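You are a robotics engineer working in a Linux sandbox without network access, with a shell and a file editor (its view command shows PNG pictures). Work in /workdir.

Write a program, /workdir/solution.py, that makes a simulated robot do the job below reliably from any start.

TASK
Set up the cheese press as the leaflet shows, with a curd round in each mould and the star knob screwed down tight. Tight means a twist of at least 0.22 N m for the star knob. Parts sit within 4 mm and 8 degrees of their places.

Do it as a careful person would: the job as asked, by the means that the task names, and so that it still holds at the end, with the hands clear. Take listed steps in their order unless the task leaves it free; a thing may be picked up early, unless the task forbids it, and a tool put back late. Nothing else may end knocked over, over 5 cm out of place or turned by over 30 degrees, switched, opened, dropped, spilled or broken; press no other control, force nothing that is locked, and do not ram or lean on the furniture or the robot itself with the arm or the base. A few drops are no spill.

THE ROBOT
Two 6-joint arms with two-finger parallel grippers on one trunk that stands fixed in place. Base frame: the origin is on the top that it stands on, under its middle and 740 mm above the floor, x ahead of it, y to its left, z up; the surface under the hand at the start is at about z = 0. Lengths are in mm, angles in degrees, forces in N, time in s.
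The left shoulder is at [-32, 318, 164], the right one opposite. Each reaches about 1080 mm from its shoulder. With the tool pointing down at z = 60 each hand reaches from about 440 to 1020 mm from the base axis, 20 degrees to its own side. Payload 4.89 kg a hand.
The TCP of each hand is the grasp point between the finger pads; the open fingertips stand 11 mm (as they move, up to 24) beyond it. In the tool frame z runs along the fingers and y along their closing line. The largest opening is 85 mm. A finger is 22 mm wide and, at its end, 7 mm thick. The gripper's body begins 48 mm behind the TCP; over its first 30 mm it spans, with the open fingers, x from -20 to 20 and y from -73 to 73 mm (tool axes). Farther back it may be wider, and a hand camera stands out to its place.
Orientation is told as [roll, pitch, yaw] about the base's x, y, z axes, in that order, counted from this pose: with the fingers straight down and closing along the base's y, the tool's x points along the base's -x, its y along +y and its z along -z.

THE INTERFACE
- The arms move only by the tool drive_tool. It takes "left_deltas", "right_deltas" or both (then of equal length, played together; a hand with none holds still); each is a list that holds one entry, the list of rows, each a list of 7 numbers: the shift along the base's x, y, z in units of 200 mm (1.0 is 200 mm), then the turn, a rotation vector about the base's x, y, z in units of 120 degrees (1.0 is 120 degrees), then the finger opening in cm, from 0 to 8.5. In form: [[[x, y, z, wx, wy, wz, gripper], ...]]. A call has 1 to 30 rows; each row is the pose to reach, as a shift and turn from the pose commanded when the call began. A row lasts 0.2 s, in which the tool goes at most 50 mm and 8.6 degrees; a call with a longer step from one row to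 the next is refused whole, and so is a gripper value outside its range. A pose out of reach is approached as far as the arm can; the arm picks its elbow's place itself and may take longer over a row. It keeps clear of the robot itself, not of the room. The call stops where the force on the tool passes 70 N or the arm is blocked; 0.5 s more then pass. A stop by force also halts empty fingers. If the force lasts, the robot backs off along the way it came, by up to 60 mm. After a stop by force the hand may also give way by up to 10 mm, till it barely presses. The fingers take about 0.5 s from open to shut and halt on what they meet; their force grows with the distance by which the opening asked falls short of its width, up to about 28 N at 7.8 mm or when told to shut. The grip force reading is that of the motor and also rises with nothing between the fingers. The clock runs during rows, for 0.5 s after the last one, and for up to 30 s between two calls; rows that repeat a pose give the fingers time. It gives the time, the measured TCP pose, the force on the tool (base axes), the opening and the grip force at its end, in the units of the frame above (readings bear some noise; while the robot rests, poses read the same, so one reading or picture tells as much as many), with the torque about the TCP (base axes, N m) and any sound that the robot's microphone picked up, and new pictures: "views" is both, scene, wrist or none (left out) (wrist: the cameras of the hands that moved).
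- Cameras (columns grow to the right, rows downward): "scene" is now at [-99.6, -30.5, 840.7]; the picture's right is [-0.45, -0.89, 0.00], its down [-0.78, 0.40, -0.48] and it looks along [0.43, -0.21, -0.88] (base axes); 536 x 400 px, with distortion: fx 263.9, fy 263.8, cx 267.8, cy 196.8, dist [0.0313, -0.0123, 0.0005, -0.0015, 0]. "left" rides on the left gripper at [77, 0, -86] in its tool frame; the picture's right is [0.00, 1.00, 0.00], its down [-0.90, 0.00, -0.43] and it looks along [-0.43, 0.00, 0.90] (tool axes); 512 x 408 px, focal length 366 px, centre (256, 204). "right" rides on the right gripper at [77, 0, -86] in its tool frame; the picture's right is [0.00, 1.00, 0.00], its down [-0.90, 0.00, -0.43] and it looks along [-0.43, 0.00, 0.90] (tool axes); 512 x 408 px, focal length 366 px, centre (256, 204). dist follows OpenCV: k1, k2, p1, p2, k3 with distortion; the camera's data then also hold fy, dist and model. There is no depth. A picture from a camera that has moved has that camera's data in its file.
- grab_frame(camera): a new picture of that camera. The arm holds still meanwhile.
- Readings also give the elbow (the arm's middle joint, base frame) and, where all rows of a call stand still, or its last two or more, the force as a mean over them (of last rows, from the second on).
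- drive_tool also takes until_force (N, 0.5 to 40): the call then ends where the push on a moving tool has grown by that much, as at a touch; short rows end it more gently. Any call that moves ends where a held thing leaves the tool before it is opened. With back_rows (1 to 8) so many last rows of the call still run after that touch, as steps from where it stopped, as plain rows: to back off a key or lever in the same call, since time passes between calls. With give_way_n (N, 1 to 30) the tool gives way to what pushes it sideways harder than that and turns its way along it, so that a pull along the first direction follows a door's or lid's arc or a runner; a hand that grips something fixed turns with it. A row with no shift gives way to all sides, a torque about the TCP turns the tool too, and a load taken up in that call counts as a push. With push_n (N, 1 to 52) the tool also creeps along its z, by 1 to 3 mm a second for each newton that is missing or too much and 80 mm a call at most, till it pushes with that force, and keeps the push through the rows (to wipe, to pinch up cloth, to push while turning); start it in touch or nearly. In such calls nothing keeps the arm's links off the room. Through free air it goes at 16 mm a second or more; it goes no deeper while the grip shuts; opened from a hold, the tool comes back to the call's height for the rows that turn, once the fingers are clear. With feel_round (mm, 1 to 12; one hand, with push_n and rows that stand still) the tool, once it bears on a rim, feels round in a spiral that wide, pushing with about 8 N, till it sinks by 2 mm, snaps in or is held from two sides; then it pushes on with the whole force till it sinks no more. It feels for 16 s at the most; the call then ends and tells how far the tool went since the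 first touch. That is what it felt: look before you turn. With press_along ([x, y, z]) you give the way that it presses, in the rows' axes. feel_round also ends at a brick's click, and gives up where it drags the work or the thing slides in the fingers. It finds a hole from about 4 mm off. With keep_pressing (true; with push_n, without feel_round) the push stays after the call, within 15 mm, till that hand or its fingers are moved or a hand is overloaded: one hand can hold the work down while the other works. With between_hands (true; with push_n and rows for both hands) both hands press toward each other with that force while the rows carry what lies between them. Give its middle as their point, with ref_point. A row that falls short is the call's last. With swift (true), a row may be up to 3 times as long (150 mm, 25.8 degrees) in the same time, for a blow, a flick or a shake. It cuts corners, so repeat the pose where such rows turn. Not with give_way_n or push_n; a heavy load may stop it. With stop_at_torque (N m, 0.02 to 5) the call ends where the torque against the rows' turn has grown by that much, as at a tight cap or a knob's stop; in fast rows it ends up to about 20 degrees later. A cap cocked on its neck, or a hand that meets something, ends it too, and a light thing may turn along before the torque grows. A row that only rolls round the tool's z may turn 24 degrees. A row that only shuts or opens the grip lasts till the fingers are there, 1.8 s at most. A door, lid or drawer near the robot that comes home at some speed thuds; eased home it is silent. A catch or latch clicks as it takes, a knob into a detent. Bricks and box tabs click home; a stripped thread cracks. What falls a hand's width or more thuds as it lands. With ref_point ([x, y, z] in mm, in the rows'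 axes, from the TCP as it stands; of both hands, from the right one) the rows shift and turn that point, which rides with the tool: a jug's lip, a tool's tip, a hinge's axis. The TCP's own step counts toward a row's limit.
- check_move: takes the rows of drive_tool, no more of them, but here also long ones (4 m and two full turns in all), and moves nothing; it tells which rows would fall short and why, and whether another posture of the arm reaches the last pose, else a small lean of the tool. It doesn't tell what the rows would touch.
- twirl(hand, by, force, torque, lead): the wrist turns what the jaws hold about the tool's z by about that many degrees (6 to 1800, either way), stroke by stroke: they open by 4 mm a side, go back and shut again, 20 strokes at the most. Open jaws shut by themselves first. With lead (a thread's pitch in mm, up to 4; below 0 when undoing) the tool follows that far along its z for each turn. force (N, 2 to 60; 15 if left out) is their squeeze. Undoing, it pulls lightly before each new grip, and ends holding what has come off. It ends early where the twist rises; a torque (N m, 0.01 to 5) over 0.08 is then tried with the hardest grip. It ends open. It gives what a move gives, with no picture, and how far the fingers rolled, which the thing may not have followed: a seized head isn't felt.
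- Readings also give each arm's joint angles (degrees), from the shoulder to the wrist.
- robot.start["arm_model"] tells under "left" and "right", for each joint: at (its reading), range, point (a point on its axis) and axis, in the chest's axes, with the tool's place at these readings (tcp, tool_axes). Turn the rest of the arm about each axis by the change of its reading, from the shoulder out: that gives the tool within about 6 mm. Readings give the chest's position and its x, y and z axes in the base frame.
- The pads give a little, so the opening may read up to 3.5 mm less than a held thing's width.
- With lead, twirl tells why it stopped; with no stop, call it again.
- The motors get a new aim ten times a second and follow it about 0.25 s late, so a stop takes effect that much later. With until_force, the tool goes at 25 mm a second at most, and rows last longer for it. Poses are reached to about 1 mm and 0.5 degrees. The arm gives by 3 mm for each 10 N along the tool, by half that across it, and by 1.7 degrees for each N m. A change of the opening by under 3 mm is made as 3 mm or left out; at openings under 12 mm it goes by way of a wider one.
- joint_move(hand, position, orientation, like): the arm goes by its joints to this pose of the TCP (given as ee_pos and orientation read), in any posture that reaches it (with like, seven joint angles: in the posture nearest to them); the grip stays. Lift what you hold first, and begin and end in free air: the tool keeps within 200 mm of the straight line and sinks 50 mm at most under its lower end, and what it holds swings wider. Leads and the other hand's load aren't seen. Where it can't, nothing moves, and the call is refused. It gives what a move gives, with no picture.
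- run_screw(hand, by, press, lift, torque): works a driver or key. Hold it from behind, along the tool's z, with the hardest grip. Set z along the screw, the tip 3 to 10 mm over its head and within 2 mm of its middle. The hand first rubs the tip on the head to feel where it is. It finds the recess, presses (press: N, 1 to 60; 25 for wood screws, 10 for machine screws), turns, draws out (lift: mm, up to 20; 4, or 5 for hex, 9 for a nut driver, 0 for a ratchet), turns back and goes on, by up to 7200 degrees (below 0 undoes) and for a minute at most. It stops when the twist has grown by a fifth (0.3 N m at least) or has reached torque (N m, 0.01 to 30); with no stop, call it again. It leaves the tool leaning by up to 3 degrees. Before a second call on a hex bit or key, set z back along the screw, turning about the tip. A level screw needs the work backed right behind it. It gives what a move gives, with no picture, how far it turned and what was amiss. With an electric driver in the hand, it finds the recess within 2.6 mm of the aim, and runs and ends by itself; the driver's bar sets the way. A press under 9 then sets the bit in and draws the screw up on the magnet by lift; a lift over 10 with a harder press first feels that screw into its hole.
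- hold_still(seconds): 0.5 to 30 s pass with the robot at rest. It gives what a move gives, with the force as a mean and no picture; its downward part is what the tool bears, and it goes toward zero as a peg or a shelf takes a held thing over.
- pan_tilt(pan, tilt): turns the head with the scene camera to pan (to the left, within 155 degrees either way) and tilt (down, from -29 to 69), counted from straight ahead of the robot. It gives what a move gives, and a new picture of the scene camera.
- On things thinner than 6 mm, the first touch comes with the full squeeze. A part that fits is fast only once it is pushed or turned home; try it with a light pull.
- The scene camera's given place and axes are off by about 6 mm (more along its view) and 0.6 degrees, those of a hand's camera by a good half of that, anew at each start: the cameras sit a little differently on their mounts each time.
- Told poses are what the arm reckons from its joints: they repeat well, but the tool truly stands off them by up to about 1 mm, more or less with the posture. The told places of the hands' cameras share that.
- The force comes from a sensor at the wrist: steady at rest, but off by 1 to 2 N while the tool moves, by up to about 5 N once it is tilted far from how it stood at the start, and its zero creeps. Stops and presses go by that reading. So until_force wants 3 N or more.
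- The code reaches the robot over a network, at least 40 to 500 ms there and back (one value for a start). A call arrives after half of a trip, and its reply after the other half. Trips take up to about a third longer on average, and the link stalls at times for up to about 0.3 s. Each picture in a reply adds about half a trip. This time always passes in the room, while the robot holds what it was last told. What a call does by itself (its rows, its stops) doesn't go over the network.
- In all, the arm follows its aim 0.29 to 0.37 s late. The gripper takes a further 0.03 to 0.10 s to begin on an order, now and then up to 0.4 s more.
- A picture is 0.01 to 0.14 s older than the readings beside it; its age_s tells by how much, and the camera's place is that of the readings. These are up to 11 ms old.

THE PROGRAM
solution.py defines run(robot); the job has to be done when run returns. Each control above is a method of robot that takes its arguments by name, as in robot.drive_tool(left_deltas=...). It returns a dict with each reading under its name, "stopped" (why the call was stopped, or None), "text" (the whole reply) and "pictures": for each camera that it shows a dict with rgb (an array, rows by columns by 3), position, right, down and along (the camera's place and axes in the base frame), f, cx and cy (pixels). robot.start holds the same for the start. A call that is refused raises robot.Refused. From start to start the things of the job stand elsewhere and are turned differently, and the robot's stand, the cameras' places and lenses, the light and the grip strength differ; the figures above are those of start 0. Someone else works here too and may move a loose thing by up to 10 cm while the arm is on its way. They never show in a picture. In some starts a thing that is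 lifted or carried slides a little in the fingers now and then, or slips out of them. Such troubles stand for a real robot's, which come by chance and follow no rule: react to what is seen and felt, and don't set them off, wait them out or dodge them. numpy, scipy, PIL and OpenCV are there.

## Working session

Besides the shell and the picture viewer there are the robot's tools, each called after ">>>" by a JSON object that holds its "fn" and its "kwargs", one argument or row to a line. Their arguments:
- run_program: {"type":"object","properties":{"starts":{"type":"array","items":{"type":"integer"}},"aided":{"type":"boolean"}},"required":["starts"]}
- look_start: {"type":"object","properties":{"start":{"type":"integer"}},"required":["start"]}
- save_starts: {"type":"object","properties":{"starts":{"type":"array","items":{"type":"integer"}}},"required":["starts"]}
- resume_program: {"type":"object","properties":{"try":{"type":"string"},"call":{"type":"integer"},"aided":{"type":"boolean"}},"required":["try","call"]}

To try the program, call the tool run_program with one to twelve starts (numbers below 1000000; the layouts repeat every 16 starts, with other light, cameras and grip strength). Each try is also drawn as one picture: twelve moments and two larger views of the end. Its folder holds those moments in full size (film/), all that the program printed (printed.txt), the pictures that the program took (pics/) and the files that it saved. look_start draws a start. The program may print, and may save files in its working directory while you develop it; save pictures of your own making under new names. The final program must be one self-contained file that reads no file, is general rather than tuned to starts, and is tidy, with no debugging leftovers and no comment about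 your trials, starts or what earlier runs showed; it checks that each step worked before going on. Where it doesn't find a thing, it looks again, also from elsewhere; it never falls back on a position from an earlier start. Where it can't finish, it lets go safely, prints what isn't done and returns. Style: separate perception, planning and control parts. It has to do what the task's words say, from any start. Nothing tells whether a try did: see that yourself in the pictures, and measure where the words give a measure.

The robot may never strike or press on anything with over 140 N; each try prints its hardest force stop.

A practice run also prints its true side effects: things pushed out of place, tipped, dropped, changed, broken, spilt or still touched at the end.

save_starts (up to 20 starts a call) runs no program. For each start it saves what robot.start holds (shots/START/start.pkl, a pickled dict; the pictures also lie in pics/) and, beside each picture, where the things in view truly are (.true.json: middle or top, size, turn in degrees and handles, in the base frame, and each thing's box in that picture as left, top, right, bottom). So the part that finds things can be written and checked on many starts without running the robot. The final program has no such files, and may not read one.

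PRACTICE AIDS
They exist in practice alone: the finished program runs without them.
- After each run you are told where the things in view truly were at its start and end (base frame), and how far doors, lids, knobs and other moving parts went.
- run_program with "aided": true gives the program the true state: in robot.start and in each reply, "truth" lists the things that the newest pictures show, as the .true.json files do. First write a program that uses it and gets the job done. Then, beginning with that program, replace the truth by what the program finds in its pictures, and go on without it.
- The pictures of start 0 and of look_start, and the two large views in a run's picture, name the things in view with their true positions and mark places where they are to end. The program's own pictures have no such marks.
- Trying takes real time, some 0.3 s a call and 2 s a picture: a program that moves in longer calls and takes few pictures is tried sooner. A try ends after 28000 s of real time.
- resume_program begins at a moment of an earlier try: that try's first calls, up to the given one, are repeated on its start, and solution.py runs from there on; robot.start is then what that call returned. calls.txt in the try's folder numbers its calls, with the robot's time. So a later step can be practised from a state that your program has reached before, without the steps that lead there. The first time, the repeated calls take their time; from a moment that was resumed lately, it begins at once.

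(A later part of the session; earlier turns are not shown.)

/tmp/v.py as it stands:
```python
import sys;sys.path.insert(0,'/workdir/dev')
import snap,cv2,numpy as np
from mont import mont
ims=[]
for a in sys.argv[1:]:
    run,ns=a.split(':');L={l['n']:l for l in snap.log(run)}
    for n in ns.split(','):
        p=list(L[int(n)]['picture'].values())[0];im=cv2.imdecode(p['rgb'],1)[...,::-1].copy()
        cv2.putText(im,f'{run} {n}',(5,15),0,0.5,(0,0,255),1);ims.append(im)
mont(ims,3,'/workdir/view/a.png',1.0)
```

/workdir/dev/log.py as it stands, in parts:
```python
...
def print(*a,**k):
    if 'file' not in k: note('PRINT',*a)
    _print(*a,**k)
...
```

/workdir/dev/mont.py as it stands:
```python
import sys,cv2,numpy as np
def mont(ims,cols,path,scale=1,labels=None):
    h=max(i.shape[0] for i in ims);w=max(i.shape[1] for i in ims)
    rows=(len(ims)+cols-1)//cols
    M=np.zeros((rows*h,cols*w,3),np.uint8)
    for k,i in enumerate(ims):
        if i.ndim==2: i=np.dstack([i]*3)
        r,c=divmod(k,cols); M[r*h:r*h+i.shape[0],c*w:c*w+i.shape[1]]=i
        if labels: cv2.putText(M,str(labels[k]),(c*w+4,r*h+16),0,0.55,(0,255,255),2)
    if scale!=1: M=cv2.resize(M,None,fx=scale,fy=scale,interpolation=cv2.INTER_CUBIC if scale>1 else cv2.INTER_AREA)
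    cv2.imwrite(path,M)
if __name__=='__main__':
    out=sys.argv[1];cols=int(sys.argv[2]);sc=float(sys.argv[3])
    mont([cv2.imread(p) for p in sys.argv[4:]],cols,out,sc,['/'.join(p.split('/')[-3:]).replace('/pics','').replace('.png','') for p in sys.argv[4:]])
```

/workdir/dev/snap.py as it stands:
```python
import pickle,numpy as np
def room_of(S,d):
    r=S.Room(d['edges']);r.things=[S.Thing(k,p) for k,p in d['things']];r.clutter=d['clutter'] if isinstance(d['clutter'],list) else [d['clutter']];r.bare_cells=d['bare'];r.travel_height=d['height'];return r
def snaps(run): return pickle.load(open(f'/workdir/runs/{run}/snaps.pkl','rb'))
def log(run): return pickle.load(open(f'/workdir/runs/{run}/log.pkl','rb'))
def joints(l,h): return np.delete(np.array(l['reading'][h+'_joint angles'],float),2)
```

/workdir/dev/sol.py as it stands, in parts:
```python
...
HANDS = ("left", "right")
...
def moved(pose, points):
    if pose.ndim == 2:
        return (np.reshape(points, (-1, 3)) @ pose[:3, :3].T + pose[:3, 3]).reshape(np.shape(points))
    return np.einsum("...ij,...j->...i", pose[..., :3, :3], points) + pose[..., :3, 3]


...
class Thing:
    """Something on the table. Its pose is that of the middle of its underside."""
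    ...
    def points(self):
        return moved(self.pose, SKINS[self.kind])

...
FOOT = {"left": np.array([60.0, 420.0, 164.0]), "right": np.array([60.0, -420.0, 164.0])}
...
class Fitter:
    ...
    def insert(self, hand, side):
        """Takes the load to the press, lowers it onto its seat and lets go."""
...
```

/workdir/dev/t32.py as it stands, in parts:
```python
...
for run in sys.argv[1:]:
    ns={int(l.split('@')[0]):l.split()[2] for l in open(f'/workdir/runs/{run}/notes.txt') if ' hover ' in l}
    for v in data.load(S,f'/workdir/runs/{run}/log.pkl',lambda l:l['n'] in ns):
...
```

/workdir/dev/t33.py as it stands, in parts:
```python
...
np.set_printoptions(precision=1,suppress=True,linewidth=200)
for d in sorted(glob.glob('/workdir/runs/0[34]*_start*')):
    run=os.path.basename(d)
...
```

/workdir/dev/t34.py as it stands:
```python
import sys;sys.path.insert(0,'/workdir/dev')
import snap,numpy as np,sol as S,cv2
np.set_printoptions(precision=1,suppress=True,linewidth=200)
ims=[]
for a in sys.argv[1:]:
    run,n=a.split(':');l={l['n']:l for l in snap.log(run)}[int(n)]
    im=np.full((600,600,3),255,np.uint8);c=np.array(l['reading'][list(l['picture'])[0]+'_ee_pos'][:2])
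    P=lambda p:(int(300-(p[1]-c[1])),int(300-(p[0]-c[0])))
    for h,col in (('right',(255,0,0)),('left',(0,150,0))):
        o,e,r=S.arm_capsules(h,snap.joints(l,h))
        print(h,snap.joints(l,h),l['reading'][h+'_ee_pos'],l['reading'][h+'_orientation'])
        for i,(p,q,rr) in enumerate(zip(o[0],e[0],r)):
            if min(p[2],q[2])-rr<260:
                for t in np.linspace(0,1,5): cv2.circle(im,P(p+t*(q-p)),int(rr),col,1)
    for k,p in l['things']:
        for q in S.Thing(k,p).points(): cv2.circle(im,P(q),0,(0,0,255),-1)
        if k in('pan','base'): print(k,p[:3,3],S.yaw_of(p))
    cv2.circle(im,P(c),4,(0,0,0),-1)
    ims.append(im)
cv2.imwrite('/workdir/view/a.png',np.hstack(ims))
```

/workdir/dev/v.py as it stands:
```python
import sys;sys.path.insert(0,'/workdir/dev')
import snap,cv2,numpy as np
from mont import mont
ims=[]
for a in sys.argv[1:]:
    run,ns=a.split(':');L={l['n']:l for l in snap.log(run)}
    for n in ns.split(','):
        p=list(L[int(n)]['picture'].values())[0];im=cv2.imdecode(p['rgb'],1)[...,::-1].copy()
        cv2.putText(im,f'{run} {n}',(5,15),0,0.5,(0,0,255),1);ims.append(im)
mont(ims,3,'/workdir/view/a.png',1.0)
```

```bash
cd /workdir; dev/n.sh 048_start83 "STEP curd" 170 | grep -v "viewpoint" | head -70; cat dev/src/16_stock.py
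```

```text
138@314 STEP curd
138@314 plan curd left 0 -1 30 71
140@318 locate curd [[0.77, 0.77], [0.24, 0.27], [0.24, 0.27], [0.73, 0.77], [0.73, 0.77], [0.73, 0.77], [0.61, 0.65], [0.61, 0.65], [0.73, 0.77]]
140@318 hover curd 2.4 [605.1 -239.7 -0.8] 0.4
143@324 down 0.8 [-0.2 0.1 0.6]
144@325 grip {} z 57.4 F [-0.3, 0.1, -0.2] T [-0.02, -0.04, 0.0] w 52.4 0.1 
145@326 grip {} z 57.4 F [-0.5, 0.4, -0.2] T [-0.07, -0.07, 0.0] w 49.3 0.0 
146@327 grip {} z 56.8 F [0.0, 0.4, -0.4] T [-0.1, -0.03, 0.0] w 46.4 0.1 stopped in row 1 (left hand): the held thing left the tool; the commanded pose is now the measur
147@328 grip {} z 56.5 F [-0.5, 0.6, 0.2] T [-0.07, -0.09, -0.01] w 44.9 2.8 stopped in row 1 (left hand): the held thing left the tool; the commanded pose is now the mea
148@330 grip {} z 56.9 F [-0.5, 0.8, 1.0] T [-0.11, -0.09, 0.0] w 43.1 2.3 
150@331 held [0.78, 0.68, 0.78, 0.7] 6 0.78 [-0.7 0.1 -0.1] [0. 0. -0.] 42.9
152@334 held [0.74, 0.66, 0.74, 0.66] 6 0.74 [0.8 0.4 -0. ] [0. 0. -0.] 42.9
152@334 guide mould 0.92 [-0.4 0. -0. ]
155@341 held [0.77, 0.67, 0.77, 0.68] 6 0.77 [-0. 0.1 -0.1] [0. 0. -0.] 42.9
157@344 lowered 43.5 0.1
158@346 lowered 30.5 -0.3
159@348 lowered 20.5 -0.3
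160@349 grip {} z 111.1 F [-0.6, 0.4, 0.1] T [-0.06, -0.08, -0.01] w 56.8 0.0 
162@351 placed 1 0.56 [-2.2 0.4 -0.6] [0.1 0.3 -0. ] [0.94]
162@351 STEP curd
162@351 plan curd right 0 1 30 62
162@351 rest left [0. -5. 40. 35. 90. 44.6] -66
165@361 locate curd [[0.8, 0.8], [0.76, 0.8], [0.75, 0.79], [0.76, 0.8], [0.76, 0.8], [0.76, 0.8], [0.76, 0.8]]
165@361 hover curd 2.3 [315.6 -572.4 -0.6] 0.0
168@367 down 0.04 [0.2 -0.1 -0. ]
168@367 PRINT Setback: the curd is not between the fingers.
169@369 plan curd right 0 1 30 70
171@371 locate curd [[0.04, 0.04], [-0.0, 0.04], [-0.0, 0.04], [0.01, 0.05], [0.01, 0.05], [0.01, 0.05], [-0.0, 0.04]]
171@371 PRINT Setback: the curd is not where it was seen.
175@381 find 150.0 right 2 ['curd']
175@381 rest right [-112. -5. 40. 35. 90. 31.8] 26
190@408 find 400.0 right 9 ['curd']
190@408 rest right [0. -5. 40. 35. 90. -37.8] -18
241@526 find inf right 32 ['curd']
244@540 find inf left 33 ['curd']
244@540 PRINT Setback: the curd was not found.
244@540 rest right [-112. -5. 40. 35. 90. -110.5] -2
253@573 locate base [[0.88, 0.88]]
253@573 placed 3 0.46 [3.6 -0.6 0.1] [-0.1 0.5 -0. ] [0.04, 0.02, 0.07]
259@580 find 150.0 left 3 ['curd']
259@580 rest left [0. -5. 40. 35. 90. 78.1] -83
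280@629 find 400.0 left 12 ['curd']
280@629 rest left [0. -5. 40. 35. 90. 78.] -82
283@640 find 400.0 right 13 ['curd']
283@640 rest right [-112. -5. 40. 35. 90. -7.8] 34
338@774 find inf left 37 ['curd']
347@798 find inf right 41 ['curd']
347@798 PRINT Setback: the curd was not found.
347@798 rest right [-112. -5. 40. 35. 90. -120.] 15
356@826 locate base [[0.86, 0.86]]
356@826 placed 3 0.43 [4. -0.9 0.3] [-0.1 0.5 -0. ] [0.04, 0.04, 0.06]
362@833 find 150.0 left 3 ['curd']
362@833 rest left [0. -5. 40. 35. 90. 78.2] -82
383@883 find 400.0 left 12 ['curd']
383@883 rest left [0. -5. 40. 35. 90. 115.1] -39
386@894 find 400.0 right 13 ['curd']
386@894 rest right [-112. -5. 40. 35. 90. -21.1] 27
434@1012 find inf left 34 ['curd']
434@1012 rest left [0. -5. 40. 35. 90. 85.7] -79
446@1043 find inf right 39 ['curd']
446@1043 PRINT Setback: the curd was not found.
446@1043 rest right [-112. -5. 40. 35. 90. -70.3] 6
454@1066 locate base [[0.86, 0.86]]
454@1066 placed 3 0.41 [2.1 -0.4 0.6] [0.3 0. 0. ] [0.07, 0.02, 0.02]
460@1074 find 150.0 left 3 ['curd']
460@1074 rest left [0. -5. 40. 35. 90. -120.] -81
479@1115 find 400.0 left 12 ['curd']
479@1115 rest left [0. -5. 40. 35. 90. 78.] -81
482@1125 find 400.0 right 13 ['curd']
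482@1125 rest right [-112. -5. 40. 35. 90. -8.] 34
# =============================================================================
# PERCEPTION: taking stock of the table and keeping track of things
# =============================================================================

INVENTORY = {  # how many there are and the least score to believe in one; large things come first
    "leaflet": (1, 0.3), "base": (1, 0.35), "pan": (1, 0.3), "board": (1, 0.3), "slate": (1, 0.28), "bar": (1, 0.35),
    "mould": (2, 0.35), "follower": (2, 0.25), "curd": (2, 0.25), "knob": (1, 0.19), "washer": (1, 0.25),
    "spring": (1, 0.12)}
MOUNT_SPREAD = np.array([4.0, 4.0, 4.0, 0.5, 0.5, 0.5])
COARSE_TO_FINE = (12, 9, 7, 5, 4, 3, 2, 2, 2)
GOOD_SPRING_SHARE, GOOD_SHARE, SURE_SHARE = 0.38, 0.45, 0.7
CLUTTER_HEIGHT = 120.0
# Where edges lie side by side, as on a rim, a fit may hold on to the wrong one. So it is also begun with these shifts.
ALL_ROUND = [shift(*2.8 * turn(z=bearing)[:3, 0]) for bearing in range(0, 360, 60)]


class TableMap:
    """A grid over the table that tells where the views show it bare and where they show something on it."""
    PITCH = 10.0

    def __init__(self, room, views):
        steps = np.arange(-1300.0, 1301.0, self.PITCH)
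        self.cells = at_height(np.dstack(np.meshgrid(steps, steps)), 0.0)
        self.on_table = room.within_edges(self.cells).min(axis=-1) > 10
        self.views, self.shown = views, [self.where(view.shows) for view in views]
        self.bare = np.any([ndimage.binary_erosion(shown & self.where(view.bare), np.ones((3, 3)))
                            for view, shown in zip(views, self.shown)], axis=0)
        self.busy = np.any(self.shown, axis=0) & ~self.bare

    def where(self, test, among=None):
        result = (self.on_table if among is None else among).copy()
        result[result] = test(self.cells[result])
        return result

    def busy_region(self, spacing):
        busy = self.cells[self.busy][:, :2]
        if not len(busy):
            return busy
        cells = lattice(*(np.arange(low, high, spacing) for low, high in zip(busy.min(axis=0), busy.max(axis=0))))
        return cells[np.isfinite(cKDTree(busy).query(cells, distance_upper_bound=0.8 * self.PITCH)[0])]

    def open_cells(self):
        """A coarse choice of the cells that lie well within bare stretches."""
        return self.cells[::3, ::3][ndimage.binary_erosion(self.bare, iterations=4)[::3, ::3]][:, :2]

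    def clutter(self, things):
        """Heaps of points round whatever stands there that is none of the things. Wide ones are taken to be tall."""
        strange = np.zeros_like(self.busy)
        for view, shown in zip(self.views, self.shown):
            left, eye = shown & self.busy, view.pose[:3, 3]
            for thing in things:
                left &= ~self.where(lambda cells: hidden(eye, cells, thing.pose, SHAPES[thing.kind], 12.0), left)
            strange |= left
        labels, count = ndimage.label(ndimage.binary_opening(strange, np.ones((4, 4))))
        heaps = []
        for label in range(1, count + 1):
            patch = self.cells[labels == label][:, :2]
            height = np.clip(1.3 * np.ptp(patch, axis=0).max(), CLUTTER_HEIGHT, LEAFLET_RIDGE[2])
            heaps.append(np.vstack([at_height(patch, z) for z in np.linspace(15, height, 7)]))
        return heaps


def resting_spread(thing, others):
    """How far a thing at rest may be from its pose. Across the edge of another thing it may lean."""
    tilt = tilt_of(thing.pose)
    step = min(15.0, tilt / 2, abs(tilt - LYING_TILT.get(thing.kind, 0.0)) / 2)
    for other in others if thing.kind in STEPS else ():
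        if other is not thing and other.kind != "leaflet":
            foot = SHAPES[other.kind][0]
            gaps = plan_distance(moved(inverse(other.pose), thing.points()), foot)
            if gaps.min() < (1 if other.kind in SUPPORTS else -1) and gaps.max() > 0:
                step = max(step, 6.0, min(other.pose[2, 3] + foot[6], 24.0))
    rise, lean = max(0.4, step / 3), max(0.05, step)
    if is_lying(thing):
        return np.array([rise, 4.0, 4.0, max(6.0, lean), lean, 0.01])
    return np.array([4.0, 4.0, rise, lean, lean, 4.0 * (thing.kind in SYMMETRY) + 0.01])


def in_line_with(thing, pose, eye):
    """A thing with the axes and height of another pose, where it seems to be at the same place from an eye."""
    middle, sight = Thing(thing.kind, pose).middle, eye - thing.middle
    return Thing(thing.kind, shift(*(thing.middle - middle + sight / sight[2] * (middle - thing.middle)[2])) @ pose)


def tumbled(thing, eye):
    """A round thing with its axis in all directions."""
    return [in_line_with(thing, grounded(thing.kind, turn(z=yaw) @ turn(y=tilt)), eye)
            for tilt in range(30, 91 if thing.kind in REVERSIBLE else 181, 30)
            for yaw in np.linspace(0, 360, max(1, round(12 * np.sin(np.radians(tilt)))), endpoint=False)]


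def propped_up(thing, others, eye):
    """A thing as it would lie on the low things under it or near by."""
    pose, points = standing(*thing.pose[:2, 3], 0.0, yaw_of(thing.pose)), SKINS[thing.kind]
    sole = points[points[:, 2] < 1.5] * (1, 1, 0)
    heights = np.zeros(len(sole))
    for other in others:
        for slab in SHAPES[other.kind] if other.kind != "leaflet" else ():
            top = other.pose[2, 3] + slab[6]
            if top < 60:
                under = plan_distance(moved(inverse(other.pose) @ pose, sole), slab) < 3
                heights[under] = np.maximum(heights[under], top)
    slope_x, slope_y, z = linprog(UP, -(sole + UP), -heights, bounds=(None, None)).x
    return in_line_with(thing, pose @ shift(z=z) @ turn(*np.degrees(np.arctan([slope_y, -slope_x]))), eye)


def wire_image(view, place):
    """An image that is near one where thin bright lines lie side by side, as a spring's wires do at a place."""
    size = 2 * round(3 * view.lens.focal / np.linalg.norm(view.pose[:3, 3] - place)) + 1
    kernel = cv2.getStructuringElement(cv2.MORPH_ELLIPSE, (size, size))
    lines = cv2.morphologyEx(view.colours[..., 0] + view.colours[..., 2], cv2.MORPH_TOPHAT, kernel) ** 2
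    return cv2.morphologyEx(lines / (lines + 0.25 ** 2), cv2.MORPH_CLOSE, kernel)


def wire_patch(spring, views, others, height):
    """Points round a spring at a height above the ground that the views show, and which of them show wires."""
    points = top_face(np.array(disc(45, 0, height)), 1.0) + on_ground(spring.middle[None, :2], others)
    seen = np.array([view.shows(points) for view in views])
    wires = [sample(wire_image(view, spring.middle), view.pixels(points)) for view in views]
    return points[seen.any(axis=0)], ((wires * seen).sum(axis=0) > 0.65 * seen.sum(axis=0))[seen.any(axis=0)]


def centre_on_wires(spring, views, others):
    """Moves a lying spring onto the patch of wires near it, as its many edges are no safe guide."""
    rest = ATTITUDES["spring"][1].rest
    views = [view for view in views if unit(view.pose[:3, 3] - spring.middle)[2] > 0.55]
    if not views:
        return
    points, wires = wire_patch(spring, views, others, rest[2, 3])
    for _ in range(4):
        patch = points[wires & (np.linalg.norm(points - spring.middle, axis=1) < 20), :2]
        if len(patch) > 180:
            x, y = np.linalg.eigh(np.cov(patch.T))[1][:, 1]
            spring.pose = standing(*on_ground(patch.mean(axis=0)[None], others)[0], np.degrees(np.arctan2(y, x))) @ rest


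def wire_share(spring, view, others):
    """How well a spring's outline and the patch of wires in a view cover each other."""
    points, wires = wire_patch(spring, [view], others, 0.0)
    covered = hidden(view.pose[:3, 3], points, spring.pose, SHAPES["spring"], -0.7)
    return (covered & wires).sum() / ((covered | wires).sum() + 1)


def settle(thing, views, others):
    """Fits a thing at rest to views, without letting it sink into the table. Gives the share of its edges found."""
    spread = resting_spread(thing, others)
    share = fit([thing], [spread], views, others, COARSE_TO_FINE)[0]
    if spread[2] > 1:
        thing.pose = shift(z=max(0.0, -thing.points()[:, 2].min())) @ thing.pose
        share = fit([thing], [np.minimum(spread, (4, 4, 0.6, 2, 2, 4))], views, others, COARSE_TO_FINE[3:])[0]
    if thing.kind == "spring":
        if is_lying(thing):
            centre_on_wires(thing, views, others)
        share = (share + max(wire_share(thing, view, others) for view in views)) / 2
    return share


def calibrate(views, things):
    """Fits the things and one camera's place on its hand together. Gives that place."""
    sharp = [thing for thing in things if thing.kind not in ("leaflet", "spring") and not is_lying(thing)]
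    if sharp:
        fit(sharp, [resting_spread(thing, things) for thing in sharp], views, things, COARSE_TO_FINE, MOUNT_SPREAD)
    return views[0].mount


def take_stock(room, views, overviews=()):
    """Adds to the room the things that it lacks and that the views show."""
    table = TableMap(room, views)
    for kind, (count, least) in INVENTORY.items():
        if len(room.all(kind)) < count:
            chosen = [*views, *(overviews if kind == "leaflet" else ())]
            found = search(kind, chosen, table.busy_region(spacing_for(kind)), room.things, count)
            found = [(score * room.trust(thing), thing) for score, thing in found]
            for score, thing in sorted(found, key=lambda pair: -pair[0]):
                gaps = [np.linalg.norm(thing.middle - other.middle) for other in room.all(kind)]
                if score > least and len(gaps) < count and min(gaps, default=np.inf) > elbow_room(kind):
                    room.add(aligned(thing, chosen) if kind == "leaflet" else thing)
    return table


def square_round(thing, half):
    return lattice(*[np.arange(-half, half + 0.1, spacing_for(thing.kind))] * 2) + thing.middle[:2]


def locate(thing, views, things, reach=130.0):
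    """Fits a thing to the views, at its last place or else at likely ones near it. Tells whether it was found."""
    others = [other for other in things if other is not thing]

    def fitted(guess, bonus=0.0):
        share = settle(guess, views, others)
        return share + bonus, share, guess

    def best():
        return max(results, key=lambda result: result[0])

    results, eye = [fitted(Thing(thing.kind, thing.pose))], np.mean([view.pose[:3, 3] for view in views], axis=0)
    if best()[1] < SURE_SHARE or is_lying(thing):
        found = search(thing.kind, views, square_round(thing, reach), others)[:4]
        results += [fitted(guess, score / 2) for score, guess in found if score > 0.8 * INVENTORY[thing.kind][1]]
    merit, share, guess = best()
    if share < SURE_SHARE and thing.kind in LYING_TILT and thing.kind != "spring":
        tries = sorted(map(fitted, tumbled(guess, eye)), key=lambda result: -result[0])
        tries = [fitted(tried, merit - share - 0.08) for _, _, tried in tries[:4]]
        results += [result for result in tries if result[1] > SURE_SHARE - 0.1]
    for _ in range(2):
        merit, share, guess = best()
        if share < SURE_SHARE + 0.08 and thing.kind in STEPS and not is_lying(guess):
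            propped = propped_up(guess, others, eye)
            if np.abs(propped.points() - guess.points()).max() > 2:
                results.append(fitted(propped, merit - share - 0.03))
    merit, share, guess = best()
    if share < SURE_SHARE + 0.12 and thing.kind != "spring":
        results += [fitted(Thing(thing.kind, start @ guess.pose), merit - share - 0.04) for start in ALL_ROUND]
    _, share, guess = best()
    note("locate", thing.kind, [np.round(result[:2], 2).tolist() for result in results])
    if share < (GOOD_SPRING_SHARE if thing.kind == "spring" else GOOD_SHARE):
        return False
    thing.pose = nearest_twin(guess, thing.pose)
    return True


def is_still_there(thing, view, things):
    """Whether a close view shows a thing at its pose."""
    probe, others = Thing(thing.kind, thing.pose), [other for other in things if other is not thing]
    share = fit([probe], [resting_spread(probe, others)], [view], others, (8, 6, 4, 3, 3, 3))[0]
    if thing.kind == "spring" and is_lying(thing):
        centre_on_wires(probe, [view], others)
    note("down", round(share, 2), (probe.middle - thing.middle))
    aside = np.cross(probe.middle - thing.middle, unit(view.pose[:3, 3] - thing.middle))
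    return share > 0.35 and np.linalg.norm(aside) < 5


def colour_share(thing, view, others):
    """How much of a thing's top has the right colour in a view."""
    points = moved(thing.pose, np.vstack([top_face(slab, 2.0, 2.0) for slab in SHAPES[thing.kind]]) + 0.3 * UP)
    seen = view.shows(points)
    for other in [thing, *others]:
        seen &= ~hidden(view.pose[:3, 3], points, other.pose, SHAPES[other.kind])
    return colour_likeness(sample(view.colours, view.pixels(points[seen])), thing.kind).sum() / (seen.sum() + 10)


def fit_upright(kind, poses, spread, views, others, reaches):
    """The best fit of a thing, as a share of edges and the thing, from some poses and from all round them."""
    things = [Thing(kind, start @ pose) for start in [np.eye(4), *ALL_ROUND] for pose in poses]
    shares = np.array([fit([thing], [spread], views, others, reaches)[0] for thing in things])
    best = np.argmax(shares + 0.05 * (np.arange(len(things)) < len(poses)))
    return shares[best], things[best]


def seated_part(kind, seat, views, things):
    """The part that the views show on a seat, or None. Within a mould, edges are unsure and the colour decides."""
    poses = [seat @ turn(z=yaw) for yaw in (range(0, 60, 10) if kind == "knob" else (0,))]
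    share, part = fit_upright(kind, poses, upright_spread(kind, 2.0, 0.7, 0.5), views, things, COARSE_TO_FINE[2:])
    note("placed", len(views), round(share, 2), (part.pose - seat)[:3, 3], turn_between(seat, part.pose), [round(float(colour_share(part, view, things)), 2) for view in views])
    if kind in ("curd", "follower"):
        present = share > 0.35 and max(colour_share(part, view, things) for view in views) > 0.5
    else:
        present = share > 0.6
    if not present or np.linalg.norm((part.pose - seat)[:3, 3]) > 6:
        return None
    return Thing(kind, standing(*part.pose[:2, 3], seat[2, 3], yaw_of(part.pose)))


def nearest_twin(thing, pose):
    """Of the poses in which a thing looks the same, the one nearest to a given pose. If it lies, its y is level."""
    own = thing.pose
    if thing.kind in REVERSIBLE and own[:3, 2] @ (UP + 0.2 * pose[:3, 2]) < 0:
        own = own @ end_for_end(thing.kind)
    if is_lying(Thing(thing.kind, own)):
        return own @ turn(z=np.degrees(np.arctan2(-own[2, 1], -own[2, 0])))
    yaw = yaw_of(inverse(own) @ pose)
    return own @ turn(z=yaw - (wrapped(yaw, SYMMETRY[thing.kind]) if thing.kind in SYMMETRY else 0))


def upright_spread(kind, aside, along, lean):
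    """How far a thing may be off: across its axis, along it, and in its lean and its turn."""
    return np.array([aside, aside, along, lean, lean, 2.0 * (kind in SYMMETRY) + 0.01])


def place_in_hand(load, view):
    """Fits a held thing to its hand's view. Gives the share of its edges found, and its pose in tool axes.

    It is taken to have slid only where that fits clearly better.
    """
    squashed = view.tool @ np.diag([1, (view.opening + 0.5) / 48 if load.kind == "curd" else 1, 1, 1])

    firm, loose = upright_spread(load.kind, 2.0, 0.1, 0.1), upright_spread(load.kind, 2.0, 2.5, 3.0)
    loose[3:5] *= 0.1 + 0.9 * np.abs(load.pose[1, :2])  # it can only swing about the closing line

    def fitted(guess, spread, handicap, reaches=COARSE_TO_FINE):
        thing = Thing(load.kind, squashed @ guess)
        return fit([thing], [spread], [view], (), reaches)[0] - handicap, inverse(squashed) @ thing.pose

    wary = 0.1 * (load.kind == "spring")  # one coil looks like the next
    results = [fitted(load.pose, spread, handicap, reaches) for reaches in (COARSE_TO_FINE[3:], COARSE_TO_FINE)
               for spread, handicap in ((firm, 0.0), (loose, 0.1 + wary))]
    shifts = lattice([0, -3, 3], [0, -2, 2], [0, 3, 6])[1:]
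    results += [fitted(shift(x, y) @ load.pose @ shift(z=-sunk), 0.6 * loose, 0.06 + 1.5 * wary, COARSE_TO_FINE[3:])
                for x, y, sunk in (shifts if max(share for share, _ in results) < 0.65 else shifts[:2])]
    pinch = shift(z=finger_reach(view.opening) - 6)
    for enough, handicap, slides in ((0.55, 0.15, lattice([0, 5, 10], [0, -8, 8, -18, 18])[1:]),
                                     (0.35, 0.25, lattice([0, 4], np.r_[-83:-25:7, 27:85:7]))):
        if max(share for share, _ in results) < enough:
            results += [fitted(pinch @ turn(y=swing) @ inverse(pinch) @ load.pose @ shift(z=-sunk), loose, handicap)
                        for sunk, swing in slides]
    share, pose = max(results, key=lambda result: result[0])
    note("held", [round(float(r[0]), 2) for r in results[:4]], len(results), round(share, 2), (pose - load.pose)[:3, 3], turn_between(load.pose, pose), view.opening)
    return share, pose
```

```bash
cd /workdir/dev; export OMP_NUM_THREADS=1 OPENBLAS_NUM_THREADS=1; python3 t34.py 048_start87:82 048_start92:82 048_start102:83; cp ../view/a.png ../view/b.png; python3 v.py 048_start87:79,82,85 048_start92:79,82,85 048_start102:80,83,86
```

```text
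right [-111.7   -5.1   40.3   35.1   90.4 -119.7] [76.5, -736.5, 665.6] [0.2, 0.3, 8.0]
left [ 79.2  29.7 102.  131.8  90.1 -10.1] [41.7, -197.7, 30.4] [0.1, 0.0, -89.3]
base [ 271.1 -224.9   -0.3] 135.03635611769954
pan [  -1.3 -230.8   -0.6] 91.05937034967681
right [-160.1  -22.2   62.2   40.3   89.9  119.7] [-75.2, -611.8, 616.4] [0.3, 0.2, 80.2]
left [  77.4   34.    94.5  128.5   90.  -154.2] [69.8, -237.7, 29.7] [-0.1, -0.1, 128.4]
base [ 270.1 -222.7   -0.3] 135.1759317063544
pan [  14.4 -239.9   -0.8] 128.49503469029688
right [-144.    -5.2   40.3   35.3   90.   119.8] [-94.1, -697.4, 666.0] [0.1, 0.1, 96.1]
left [ 82.6  35.   92.8 127.8  90.  -59. ] [11.0, -245.3, 30.4] [0.0, 0.0, -141.6]
base [ 272.2 -294.3   -0.1] 134.978632472477
pan [  14.  -300.2   -0.5] 38.360482594754224
```

View /workdir/view/b.png

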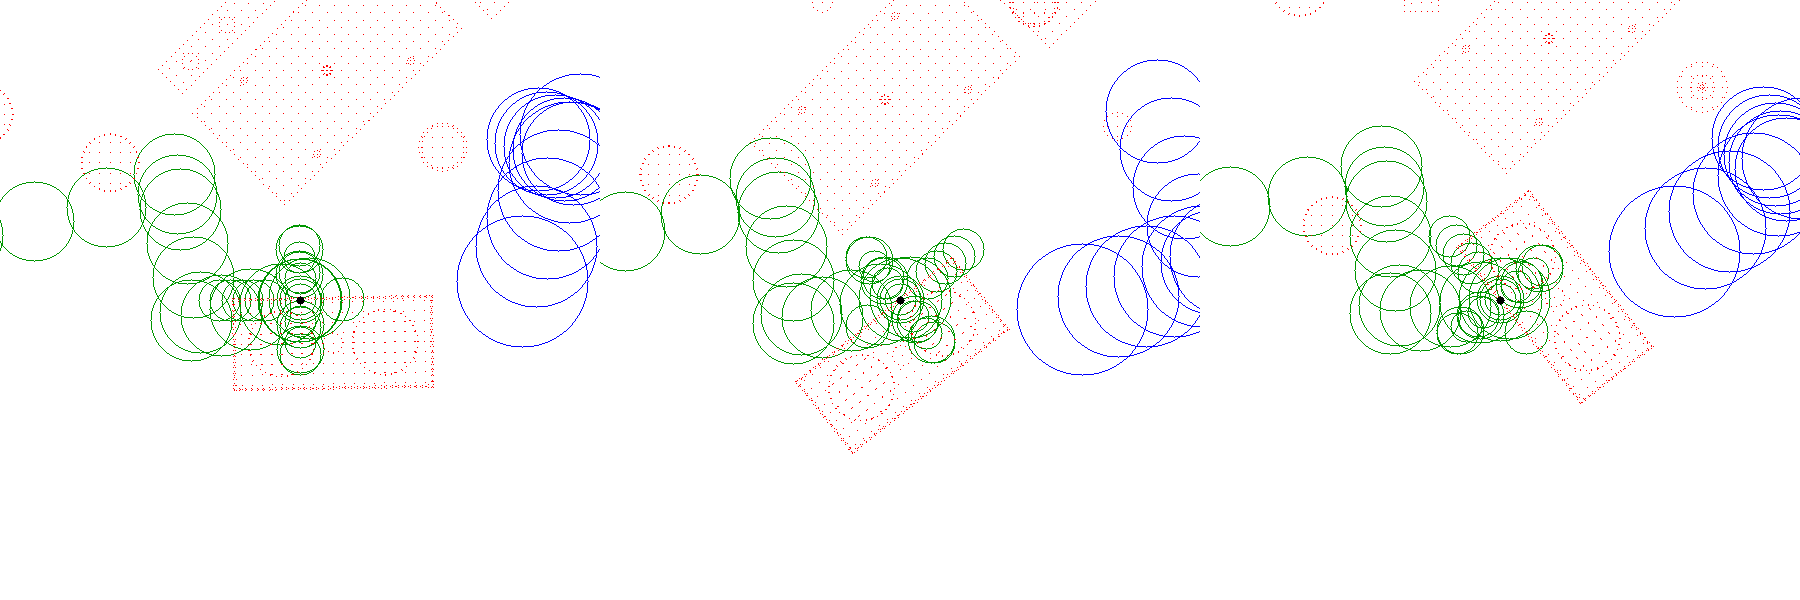

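View /workdir/view/a.png

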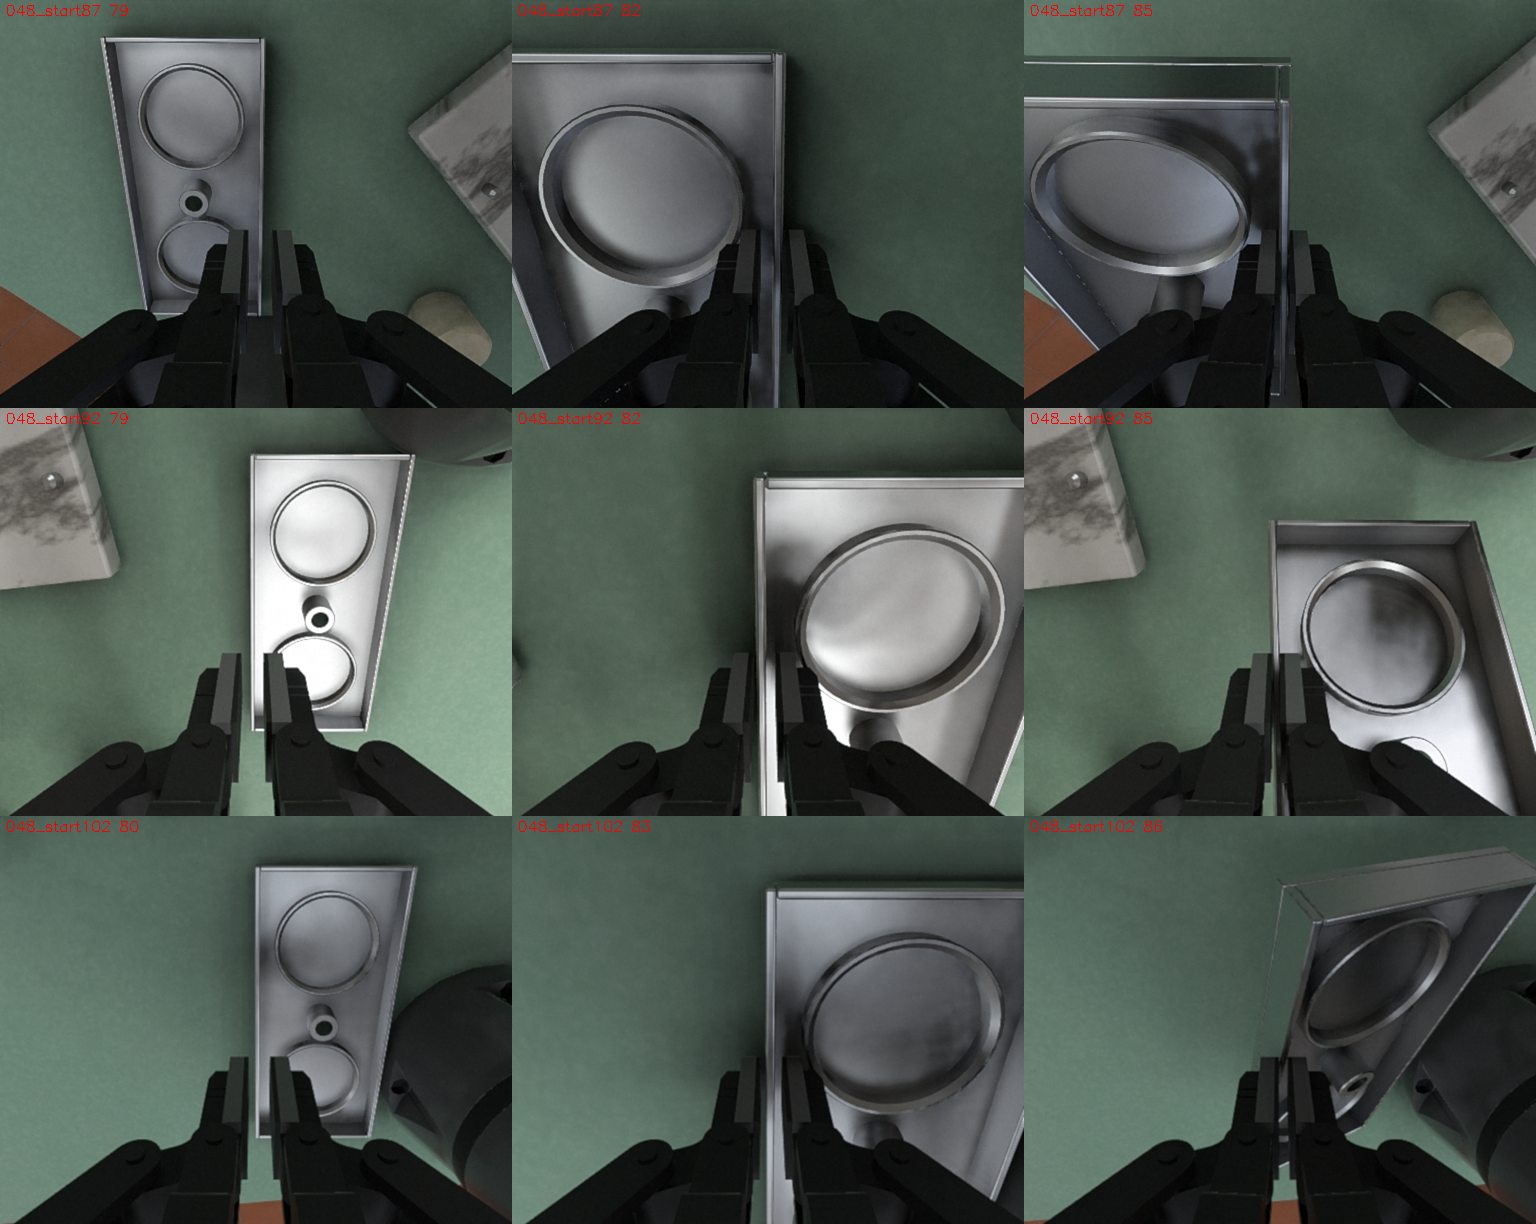

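```bash
cd /workdir/dev; export OMP_NUM_THREADS=1 OPENBLAS_NUM_THREADS=1; cat > t38.py <<'E'
import sys,glob,os,re;sys.path.insert(0,'/workdir/dev')
import snap,numpy as np,sol as S
from sol import *
np.set_printoptions(precision=0,suppress=True,linewidth=200)
rows=[]
for d in sorted(glob.glob('/workdir/runs/0[34]*_start*')):
    run=os.path.basename(d)
    if not os.path.exists(d+'/log.pkl') or int(run[:3])<37: continue
    try: L=snap.log(run)
    except Exception as e: continue
    notes=open(d+'/notes.txt').read().split('\n')
    for i,l in enumerate(L):
        if l['tag']!='take': continue
        hand=list(l['picture'])[0]
        tcp=np.array(l['reading'][hand+'_ee_pos'])
        th=min((S.Thing(k,p) for k,p in l['things'] if k in S.GRIPS),key=lambda t:np.linalg.norm(t.points()-tcp,axis=1).min())
        if th.kind!='pan' or i+1>=len(L) or not L[i+1]['load']: continue
        nx=L[i+1];out=np.array(nx['reading'][hand+'_ee_pos'])-tcp
        dist=min(np.linalg.norm(th.points()[:,:2]-FOOT[h][:2],axis=1).min() for h in HANDS)
        held=[x for x in notes if ' held [' in x and x.split('@')[0].isdigit() and int(x.split('@')[0])>l['n']][:2]
        g=[x for x in notes if x.startswith(f"{l['n']+1}@") and 'grip' in x]
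        f=lambda x:re.sub(r' +',' ',' '.join(re.findall(r'\[[^\]]*\]',x)[2:3]))+' w'+x.split()[-1]
        rows.append((dist,f"{run:14s} L{int(run.split('start')[1])%16:<2d} foot {dist:4.0f} out {out} site {moved(inverse(th.pose),tcp)} grip {g[0].split()[-1] if g else ''} | "+' | '.join(map(f,held))))
for _,r in sorted(rows): print(r)
E
python3 t38.py
```

```text
044_start60    L12 foot   74 out [-53.  69. 122.] site [-32. -44.  31.] grip 15.0 | [ 0.1 -0. -0.1] w3.1 | [ 0.1 0. -0.1] w3.1
041_start44    L12 foot   75 out [-54.  68. 122.] site [-32. -45.  30.] grip 40.2 | [-0.2 -1.4 -0.2] w2.8 | [ 0. -0.1 0.4] w2.8
047_start76    L12 foot   75 out [  0.   0. 124.] site [-32. -44.  30.] grip 15.7 | [-0. -0. -0.3] w5.6 | [ 0.2 -0.2 0.3] w2.8
043_start54    L6  foot   75 out [ 69.  55. 122.] site [-32.  44.  31.] grip 24.2 | [ 0. 0. -0.4] w0.0 | [ 0.1 10.1 -0. ] w3.1
048_start92    L12 foot   76 out [ -1.   1. 123.] site [-33. -45.  31.] grip 29.2 | [-0.4 83.5 -0.4] w3.6 | [ 1.3 -0.1 0.2] w3.2
048_start102   L6  foot   77 out [ -0.   0. 122.] site [32. 45. 31.] grip 29.6 | [0. 0.3 0.4] w3.5 | [-0. 0. -0.1] w2.7
046_start70    L6  foot   77 out [ 68.  52. 123.] site [-31.  45.  30.] grip 34.2 | [-0. -0. 1.] w0.0 | [-0.1 0.9 0.1] w2.9
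037_start38    L6  foot   78 out [ 68.  54. 124.] site [-32.  45.  30.] grip 19.5 | [ 0. -0. 0.2] w0.0 | [0. 0. 0.2] w3.1
047_start71    L7  foot   91 out [  0.   1. 123.] site [ 32. -45.  30.] grip 37.9 | [-0.4 18.8 -0.3] w2.8 | [0.1 0.1 0.3] w2.8
048_start87    L7  foot   91 out [  2.  -0. 122.] site [ 32. -44.  31.] grip 28.7 | [-0.1 19.4 -0.3] w2.8 | [0.2 0.1 0.4] w2.8
046_start70    L6  foot   92 out [ -0.  -0. 122.] site [-32.  45.  30.] grip 34.2 | [-0.1 0.9 0.1] w2.9 | [-0.1 2.4 0. ] w2.9
037_start39    L7  foot   93 out [  0.  -0. 121.] site [ 32. -45.  31.] grip 16.4 | [ 0.1 20.2 0.6] w3.1 | [-0.3 -0.1 -0.6] w3.1
043_start55    L7  foot   94 out [ -0.   1. 122.] site [ 32. -45.  30.] grip 34.3 | [-0.3 19.1 0.4] w2.8 | [-0.1 0. -0.3] w2.8
037_start38    L6  foot   94 out [-70. -49. 122.] site [31. 45. 30.] grip 19.3 | [0. 0. 0.2] w3.1 | [ 0. -0. -0.4] w2.8
037_start36    L4  foot   95 out [  0.  -1. 122.] site [ 32. -44.  30.] grip 37.1 | [-1.2 16.9 -0. ] w2.7 | [ 0.2 -0.1 0.4] w2.7
046_start68    L4  foot   96 out [  1.   0. 122.] site [ 32. -45.  31.] grip 34.6 | [-0.4 15.9 -0.1] w2.8 | [-0. -0.6 0.2] w2.8
043_start52    L4  foot   96 out [  1.   0. 123.] site [ 32. -45.  30.] grip 28.1 | [-0.4 16.3 -0.2] w2.8 | [ 0.1 -0.1 0.6] w2.8
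043_start54    L6  foot   96 out [  1.   1. 123.] site [36. 44. 32.] grip 24.1 | [ 0.1 10.1 -0. ] w3.1 | [0.5 0.5 0.6] w3.1
048_start102   L6  foot  106 out [  1.   0. 122.] site [32. 45. 30.] grip 29.2 | [-0. 0. -0.1] w2.7 | [0. 0.7 0.5] w2.7
047_start77    L13 foot  107 out [  0.   0. 122.] site [ 32. -44.  31.] grip 26.0 | [0. 0.1 0.1] w2.9 | [-0.2 -0.2 -0.2] w2.9
041_start45    L13 foot  108 out [  0.   0. 124.] site [ 32. -45.  29.] grip 33.3 | [0. 0.1 0.6] w2.8 | [ 0.2 0.2 -0.2] w2.8
044_start61    L13 foot  109 out [  0.   1. 123.] site [-32.  45.  30.] grip 34.5 | [0.1 0. 0.1] w2.9 | [ 0.1 -0.7 -0.2] w2.9
047_start76    L12 foot  110 out [ -0.   1. 122.] site [-32. -45.  30.] grip 15.9 | [ 0.2 -0.2 0.3] w2.8 | [0. 0. 0.2] w3.1
041_start47    L15 foot  113 out [  0.   0. 122.] site [-32.  45.  32.] grip 35.9 | [ 0. 0.1 -0.2] w2.8 | [0. 0. 0.3] w2.8
046_start79    L15 foot  114 out [ -0.   1. 124.] site [-32.  45.  30.] grip 17.2 | [-0. 0. -0.3] w2.8 | [0.1 2.4 0.2] w3.1
044_start63    L15 foot  114 out [ -0.  -1. 123.] site [-32.  45.  30.] grip 35.8 | [ 0. 0.2 -0.2] w2.8 | [-0. -0.1 -0. ] w2.8
037_start33    L1  foot  117 out [ -0.   0. 122.] site [ 32. -45.  31.] grip 16.3 | [0. 0.1 0.1] w2.8 | [ 0. -0. 0.3] w3.2
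046_start65    L1  foot  117 out [ -0.   1. 121.] site [-32.  44.  31.] grip 26.6 | [ 0. 0.2 -0.3] w2.9 | [0. 6.6 0.3] w2.9
043_start49    L1  foot  117 out [  0.   1. 123.] site [ 32. -45.  31.] grip 31.0 | [-0. 0.5 -0. ] w2.8 | [-0. -0.1 0.3] w2.8
041_start43    L11 foot  119 out [  0.  -0. 122.] site [32. 45. 30.] grip 37.2 | [-0. 0.4 0.2] w2.9 | [ 0. -0.1 -0.1] w2.9
037_start38    L6  foot  120 out [ -0.   1. 123.] site [31. 44. 30.] grip 19.5 | [ 0. -0. -0.4] w2.8 | [-1.5 1.1 -0.1] w2.8
047_start75    L11 foot  120 out [ -0.  -1. 122.] site [32. 45. 30.] grip 15.9 | [-0.1 0.1 -0.3] w2.9 | [ 0. 0.1 -0.2] w3.1
044_start59    L11 foot  121 out [  1.  -1. 122.] site [-31.  44.  31.] grip 19.0 | [0. 0. 0.3] w2.9 | [ 0. 3.7 -0.3] w3.2
040_start38    L6  foot  132 out [ -1.   0. 122.] site [32. 45. 30.] grip 19.6 | [0.1 0.4 0. ] w2.8 | [ 0. -0.1 0.1] w2.8
048_start78    L14 foot  133 out [ -0.   0. 123.] site [-32. -44.  30.] grip 17.1 | [ 0. 0. -0.1] w2.8 | [0.1 0.2 0.2] w2.8
047_start78    L14 foot  139 out [ -1.   0. 124.] site [-32. -45.  30.] grip 16.6 | [ 0. 0. -0.1] w2.8 | [ 0.1 -0.1 0.3] w2.8
048_start94    L14 foot  139 out [ -1.   0. 124.] site [-32. -45.  30.] grip 24.0 | [ 0.3 0. -0. ] w2.7 | [ 0. 0. -0.] w2.7
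041_start46    L14 foot  140 out [ -1.  -0. 125.] site [-32. -45.  29.] grip 37.1 | [-0. -0.6 0.1] w2.8 | [-0. 0. -0.] w2.8
047_start72    L8  foot  149 out [ -1.   1. 122.] site [-32. -45.  30.] grip 35.9 | [-0. 0. -0.] w2.9 | [ 0. -0.2 0. ] w2.9
044_start56    L8  foot  153 out [ -0.   0. 123.] site [-32. -45.  31.] grip 34.1 | [ 0. -0.3 0.2] w2.8 | [-0. 0. 0.4] w2.8
047_start86    L6  foot  153 out [  1.  -0. 122.] site [-33. -45.  30.] grip 18.1 | [ 0.1 0. -0.7] w2.8 | [ 0.1 -0. 0.2] w2.8
041_start40    L8  foot  154 out [  0.  -1. 123.] site [-31. -45.  30.] grip 30.8 | [0. 0. 0.4] w2.8 | [-0. 0. 0.] w2.8
044_start57    L9  foot  155 out [ -1.   0. 123.] site [-32. -45.  30.] grip 22.5 | [-0. 0. -0.6] w2.7 | [-0. 0. 0.6] w2.7
043_start50    L2  foot  159 out [  0.   1. 122.] site [ 32. -45.  30.] grip 18.4 | [-0. 0.5 0.2] w2.9 | [-0.1 -0.4 0. ] w2.9
046_start66    L2  foot  160 out [ -0.   0. 123.] site [-32. -45.  30.] grip 22.5 | [-0.1 -0. 0.1] w2.7 | [ 0.1 0.8 -0.1] w2.7
041_start34    L2  foot  162 out [  0.   0. 123.] site [-32. -45.  31.] grip 19.6 | [-0. 0. -0.2] w2.8 | [0.4 2.7 0.3] w2.8
041_start41    L9  foot  162 out [ -0.   1. 122.] site [-33. -45.  31.] grip 24.2 | [ 0.2 -0.1 -0.4] w2.9 | [-0. 0. 1.1] w2.9
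044_start57    L9  foot  163 out [ -1.   1. 123.] site [-32. -46.  31.] grip 22.7 | [-0. -0. 0.] w0.0 | [-0. 0. -0.6] w2.7
048_start73    L9  foot  164 out [ -1.   1. 123.] site [-32. -45.  31.] grip 26.5 | [-0. 0. -0.2] w2.9 | [-0. 0.1 0.5] w2.9
037_start37    L5  foot  166 out [ -1.  -0. 124.] site [-32.  45.  29.] grip 39.3 | [-0. 0. 0.] w2.7 | [ 1. 1. -0.4] w2.7
046_start69    L5  foot  167 out [  0.  -1. 123.] site [-31.  46.  29.] grip 23.8 | [0.1 0.1 0.3] w2.7 | [ 0. -1.5 -0.7] w2.7
043_start53    L5  foot  168 out [ -0.   1. 122.] site [-32.  44.  30.] grip 22.7 | [-0. 0. -0.4] w2.9 | [-0.1 0.3 -0.3] w2.9
044_start62    L14 foot  195 out [  0.   0. 122.] site [ 32. -45.  30.] grip 28.5 | [-0. -0.4 -0.1] w2.9 | [0. 0. 0.3] w2.9
046_start64    L0  foot  196 out [-51. -69. 122.] site [-32. -45.  30.] grip 37.4 | [-0. 0. 0.1] w2.9 | [-0. 0.1 -0.1] w2.9
048_start80    L0  foot  197 out [-52. -68. 123.] site [-32. -45.  30.] grip 32.4 | [ 0. 0. -0.1] w2.7 | [-0. 0.1 0.1] w2.7
037_start32    L0  foot  197 out [-52. -68. 123.] site [-32. -46.  30.] grip 23.6 | [ 0. -0. -0.1] w2.7 | [-0. 0. -0.3] w2.7
043_start48    L0  foot  197 out [-52. -68. 122.] site [ 32. -45.  31.] grip 22.8 | [-0. 0.1 -0. ] w2.9 | [0. 0. 0.3] w2.9
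044_start58    L10 foot  205 out [ -0.  -0. 123.] site [-32.  45.  30.] grip 40.3 | [0. 0.1 0.3] w2.9 | [0. 0. 0.3] w2.9
047_start74    L10 foot  205 out [  0.  -1. 122.] site [-32.  45.  30.] grip 27.3 | [ 0. 0.1 -0.2] w2.9 | [-0.1 -0. 0.4] w2.9
037_start42    L10 foot  206 out [ -0.   0. 123.] site [ 32. -45.  30.] grip 16.5 | [0. 0.1 0.6] w2.9 | [ 0. 0.1 -0.4] w2.9
046_start67    L3  foot  216 out [-51. -69. 124.] site [ 32. -44.  30.] grip 19.3 | [-0. -0. -0.3] w2.7 | [0. 0.1 0.4] w2.7
048_start83    L3  foot  218 out [-51. -69. 123.] site [-32. -45.  30.] grip 18.7 | [0. 0. 0.3] w2.9 | [-0. 0.1 0.3] w2.9
037_start35    L3  foot  218 out [-51. -70. 122.] site [-31. -44.  30.] grip 34.0 | [-0. 0. 0.] w2.9 | [ 0.9 -3.1 0.6] w2.9
043_start51    L3  foot  219 out [-51. -68. 122.] site [-32. -45.  30.] grip 21.2 | [0. 0. 0.2] w3.0 | [0. 0. 0.2] w3.0
048_start92    L12 foot  340 out [  0.   0. 123.] site [-32.  45.  29.] grip 29.8 | [-0. -0. -0.4] w2.9 | [-0.2 7.1 0.6] w2.9
037_start35    L3  foot  378 out [ -1.  -1. 123.] site [-33.  45.  30.] grip 35.3 | [-0. 0. -0.6] w2.9 | [-0. -0. -0.1] w2.9
```

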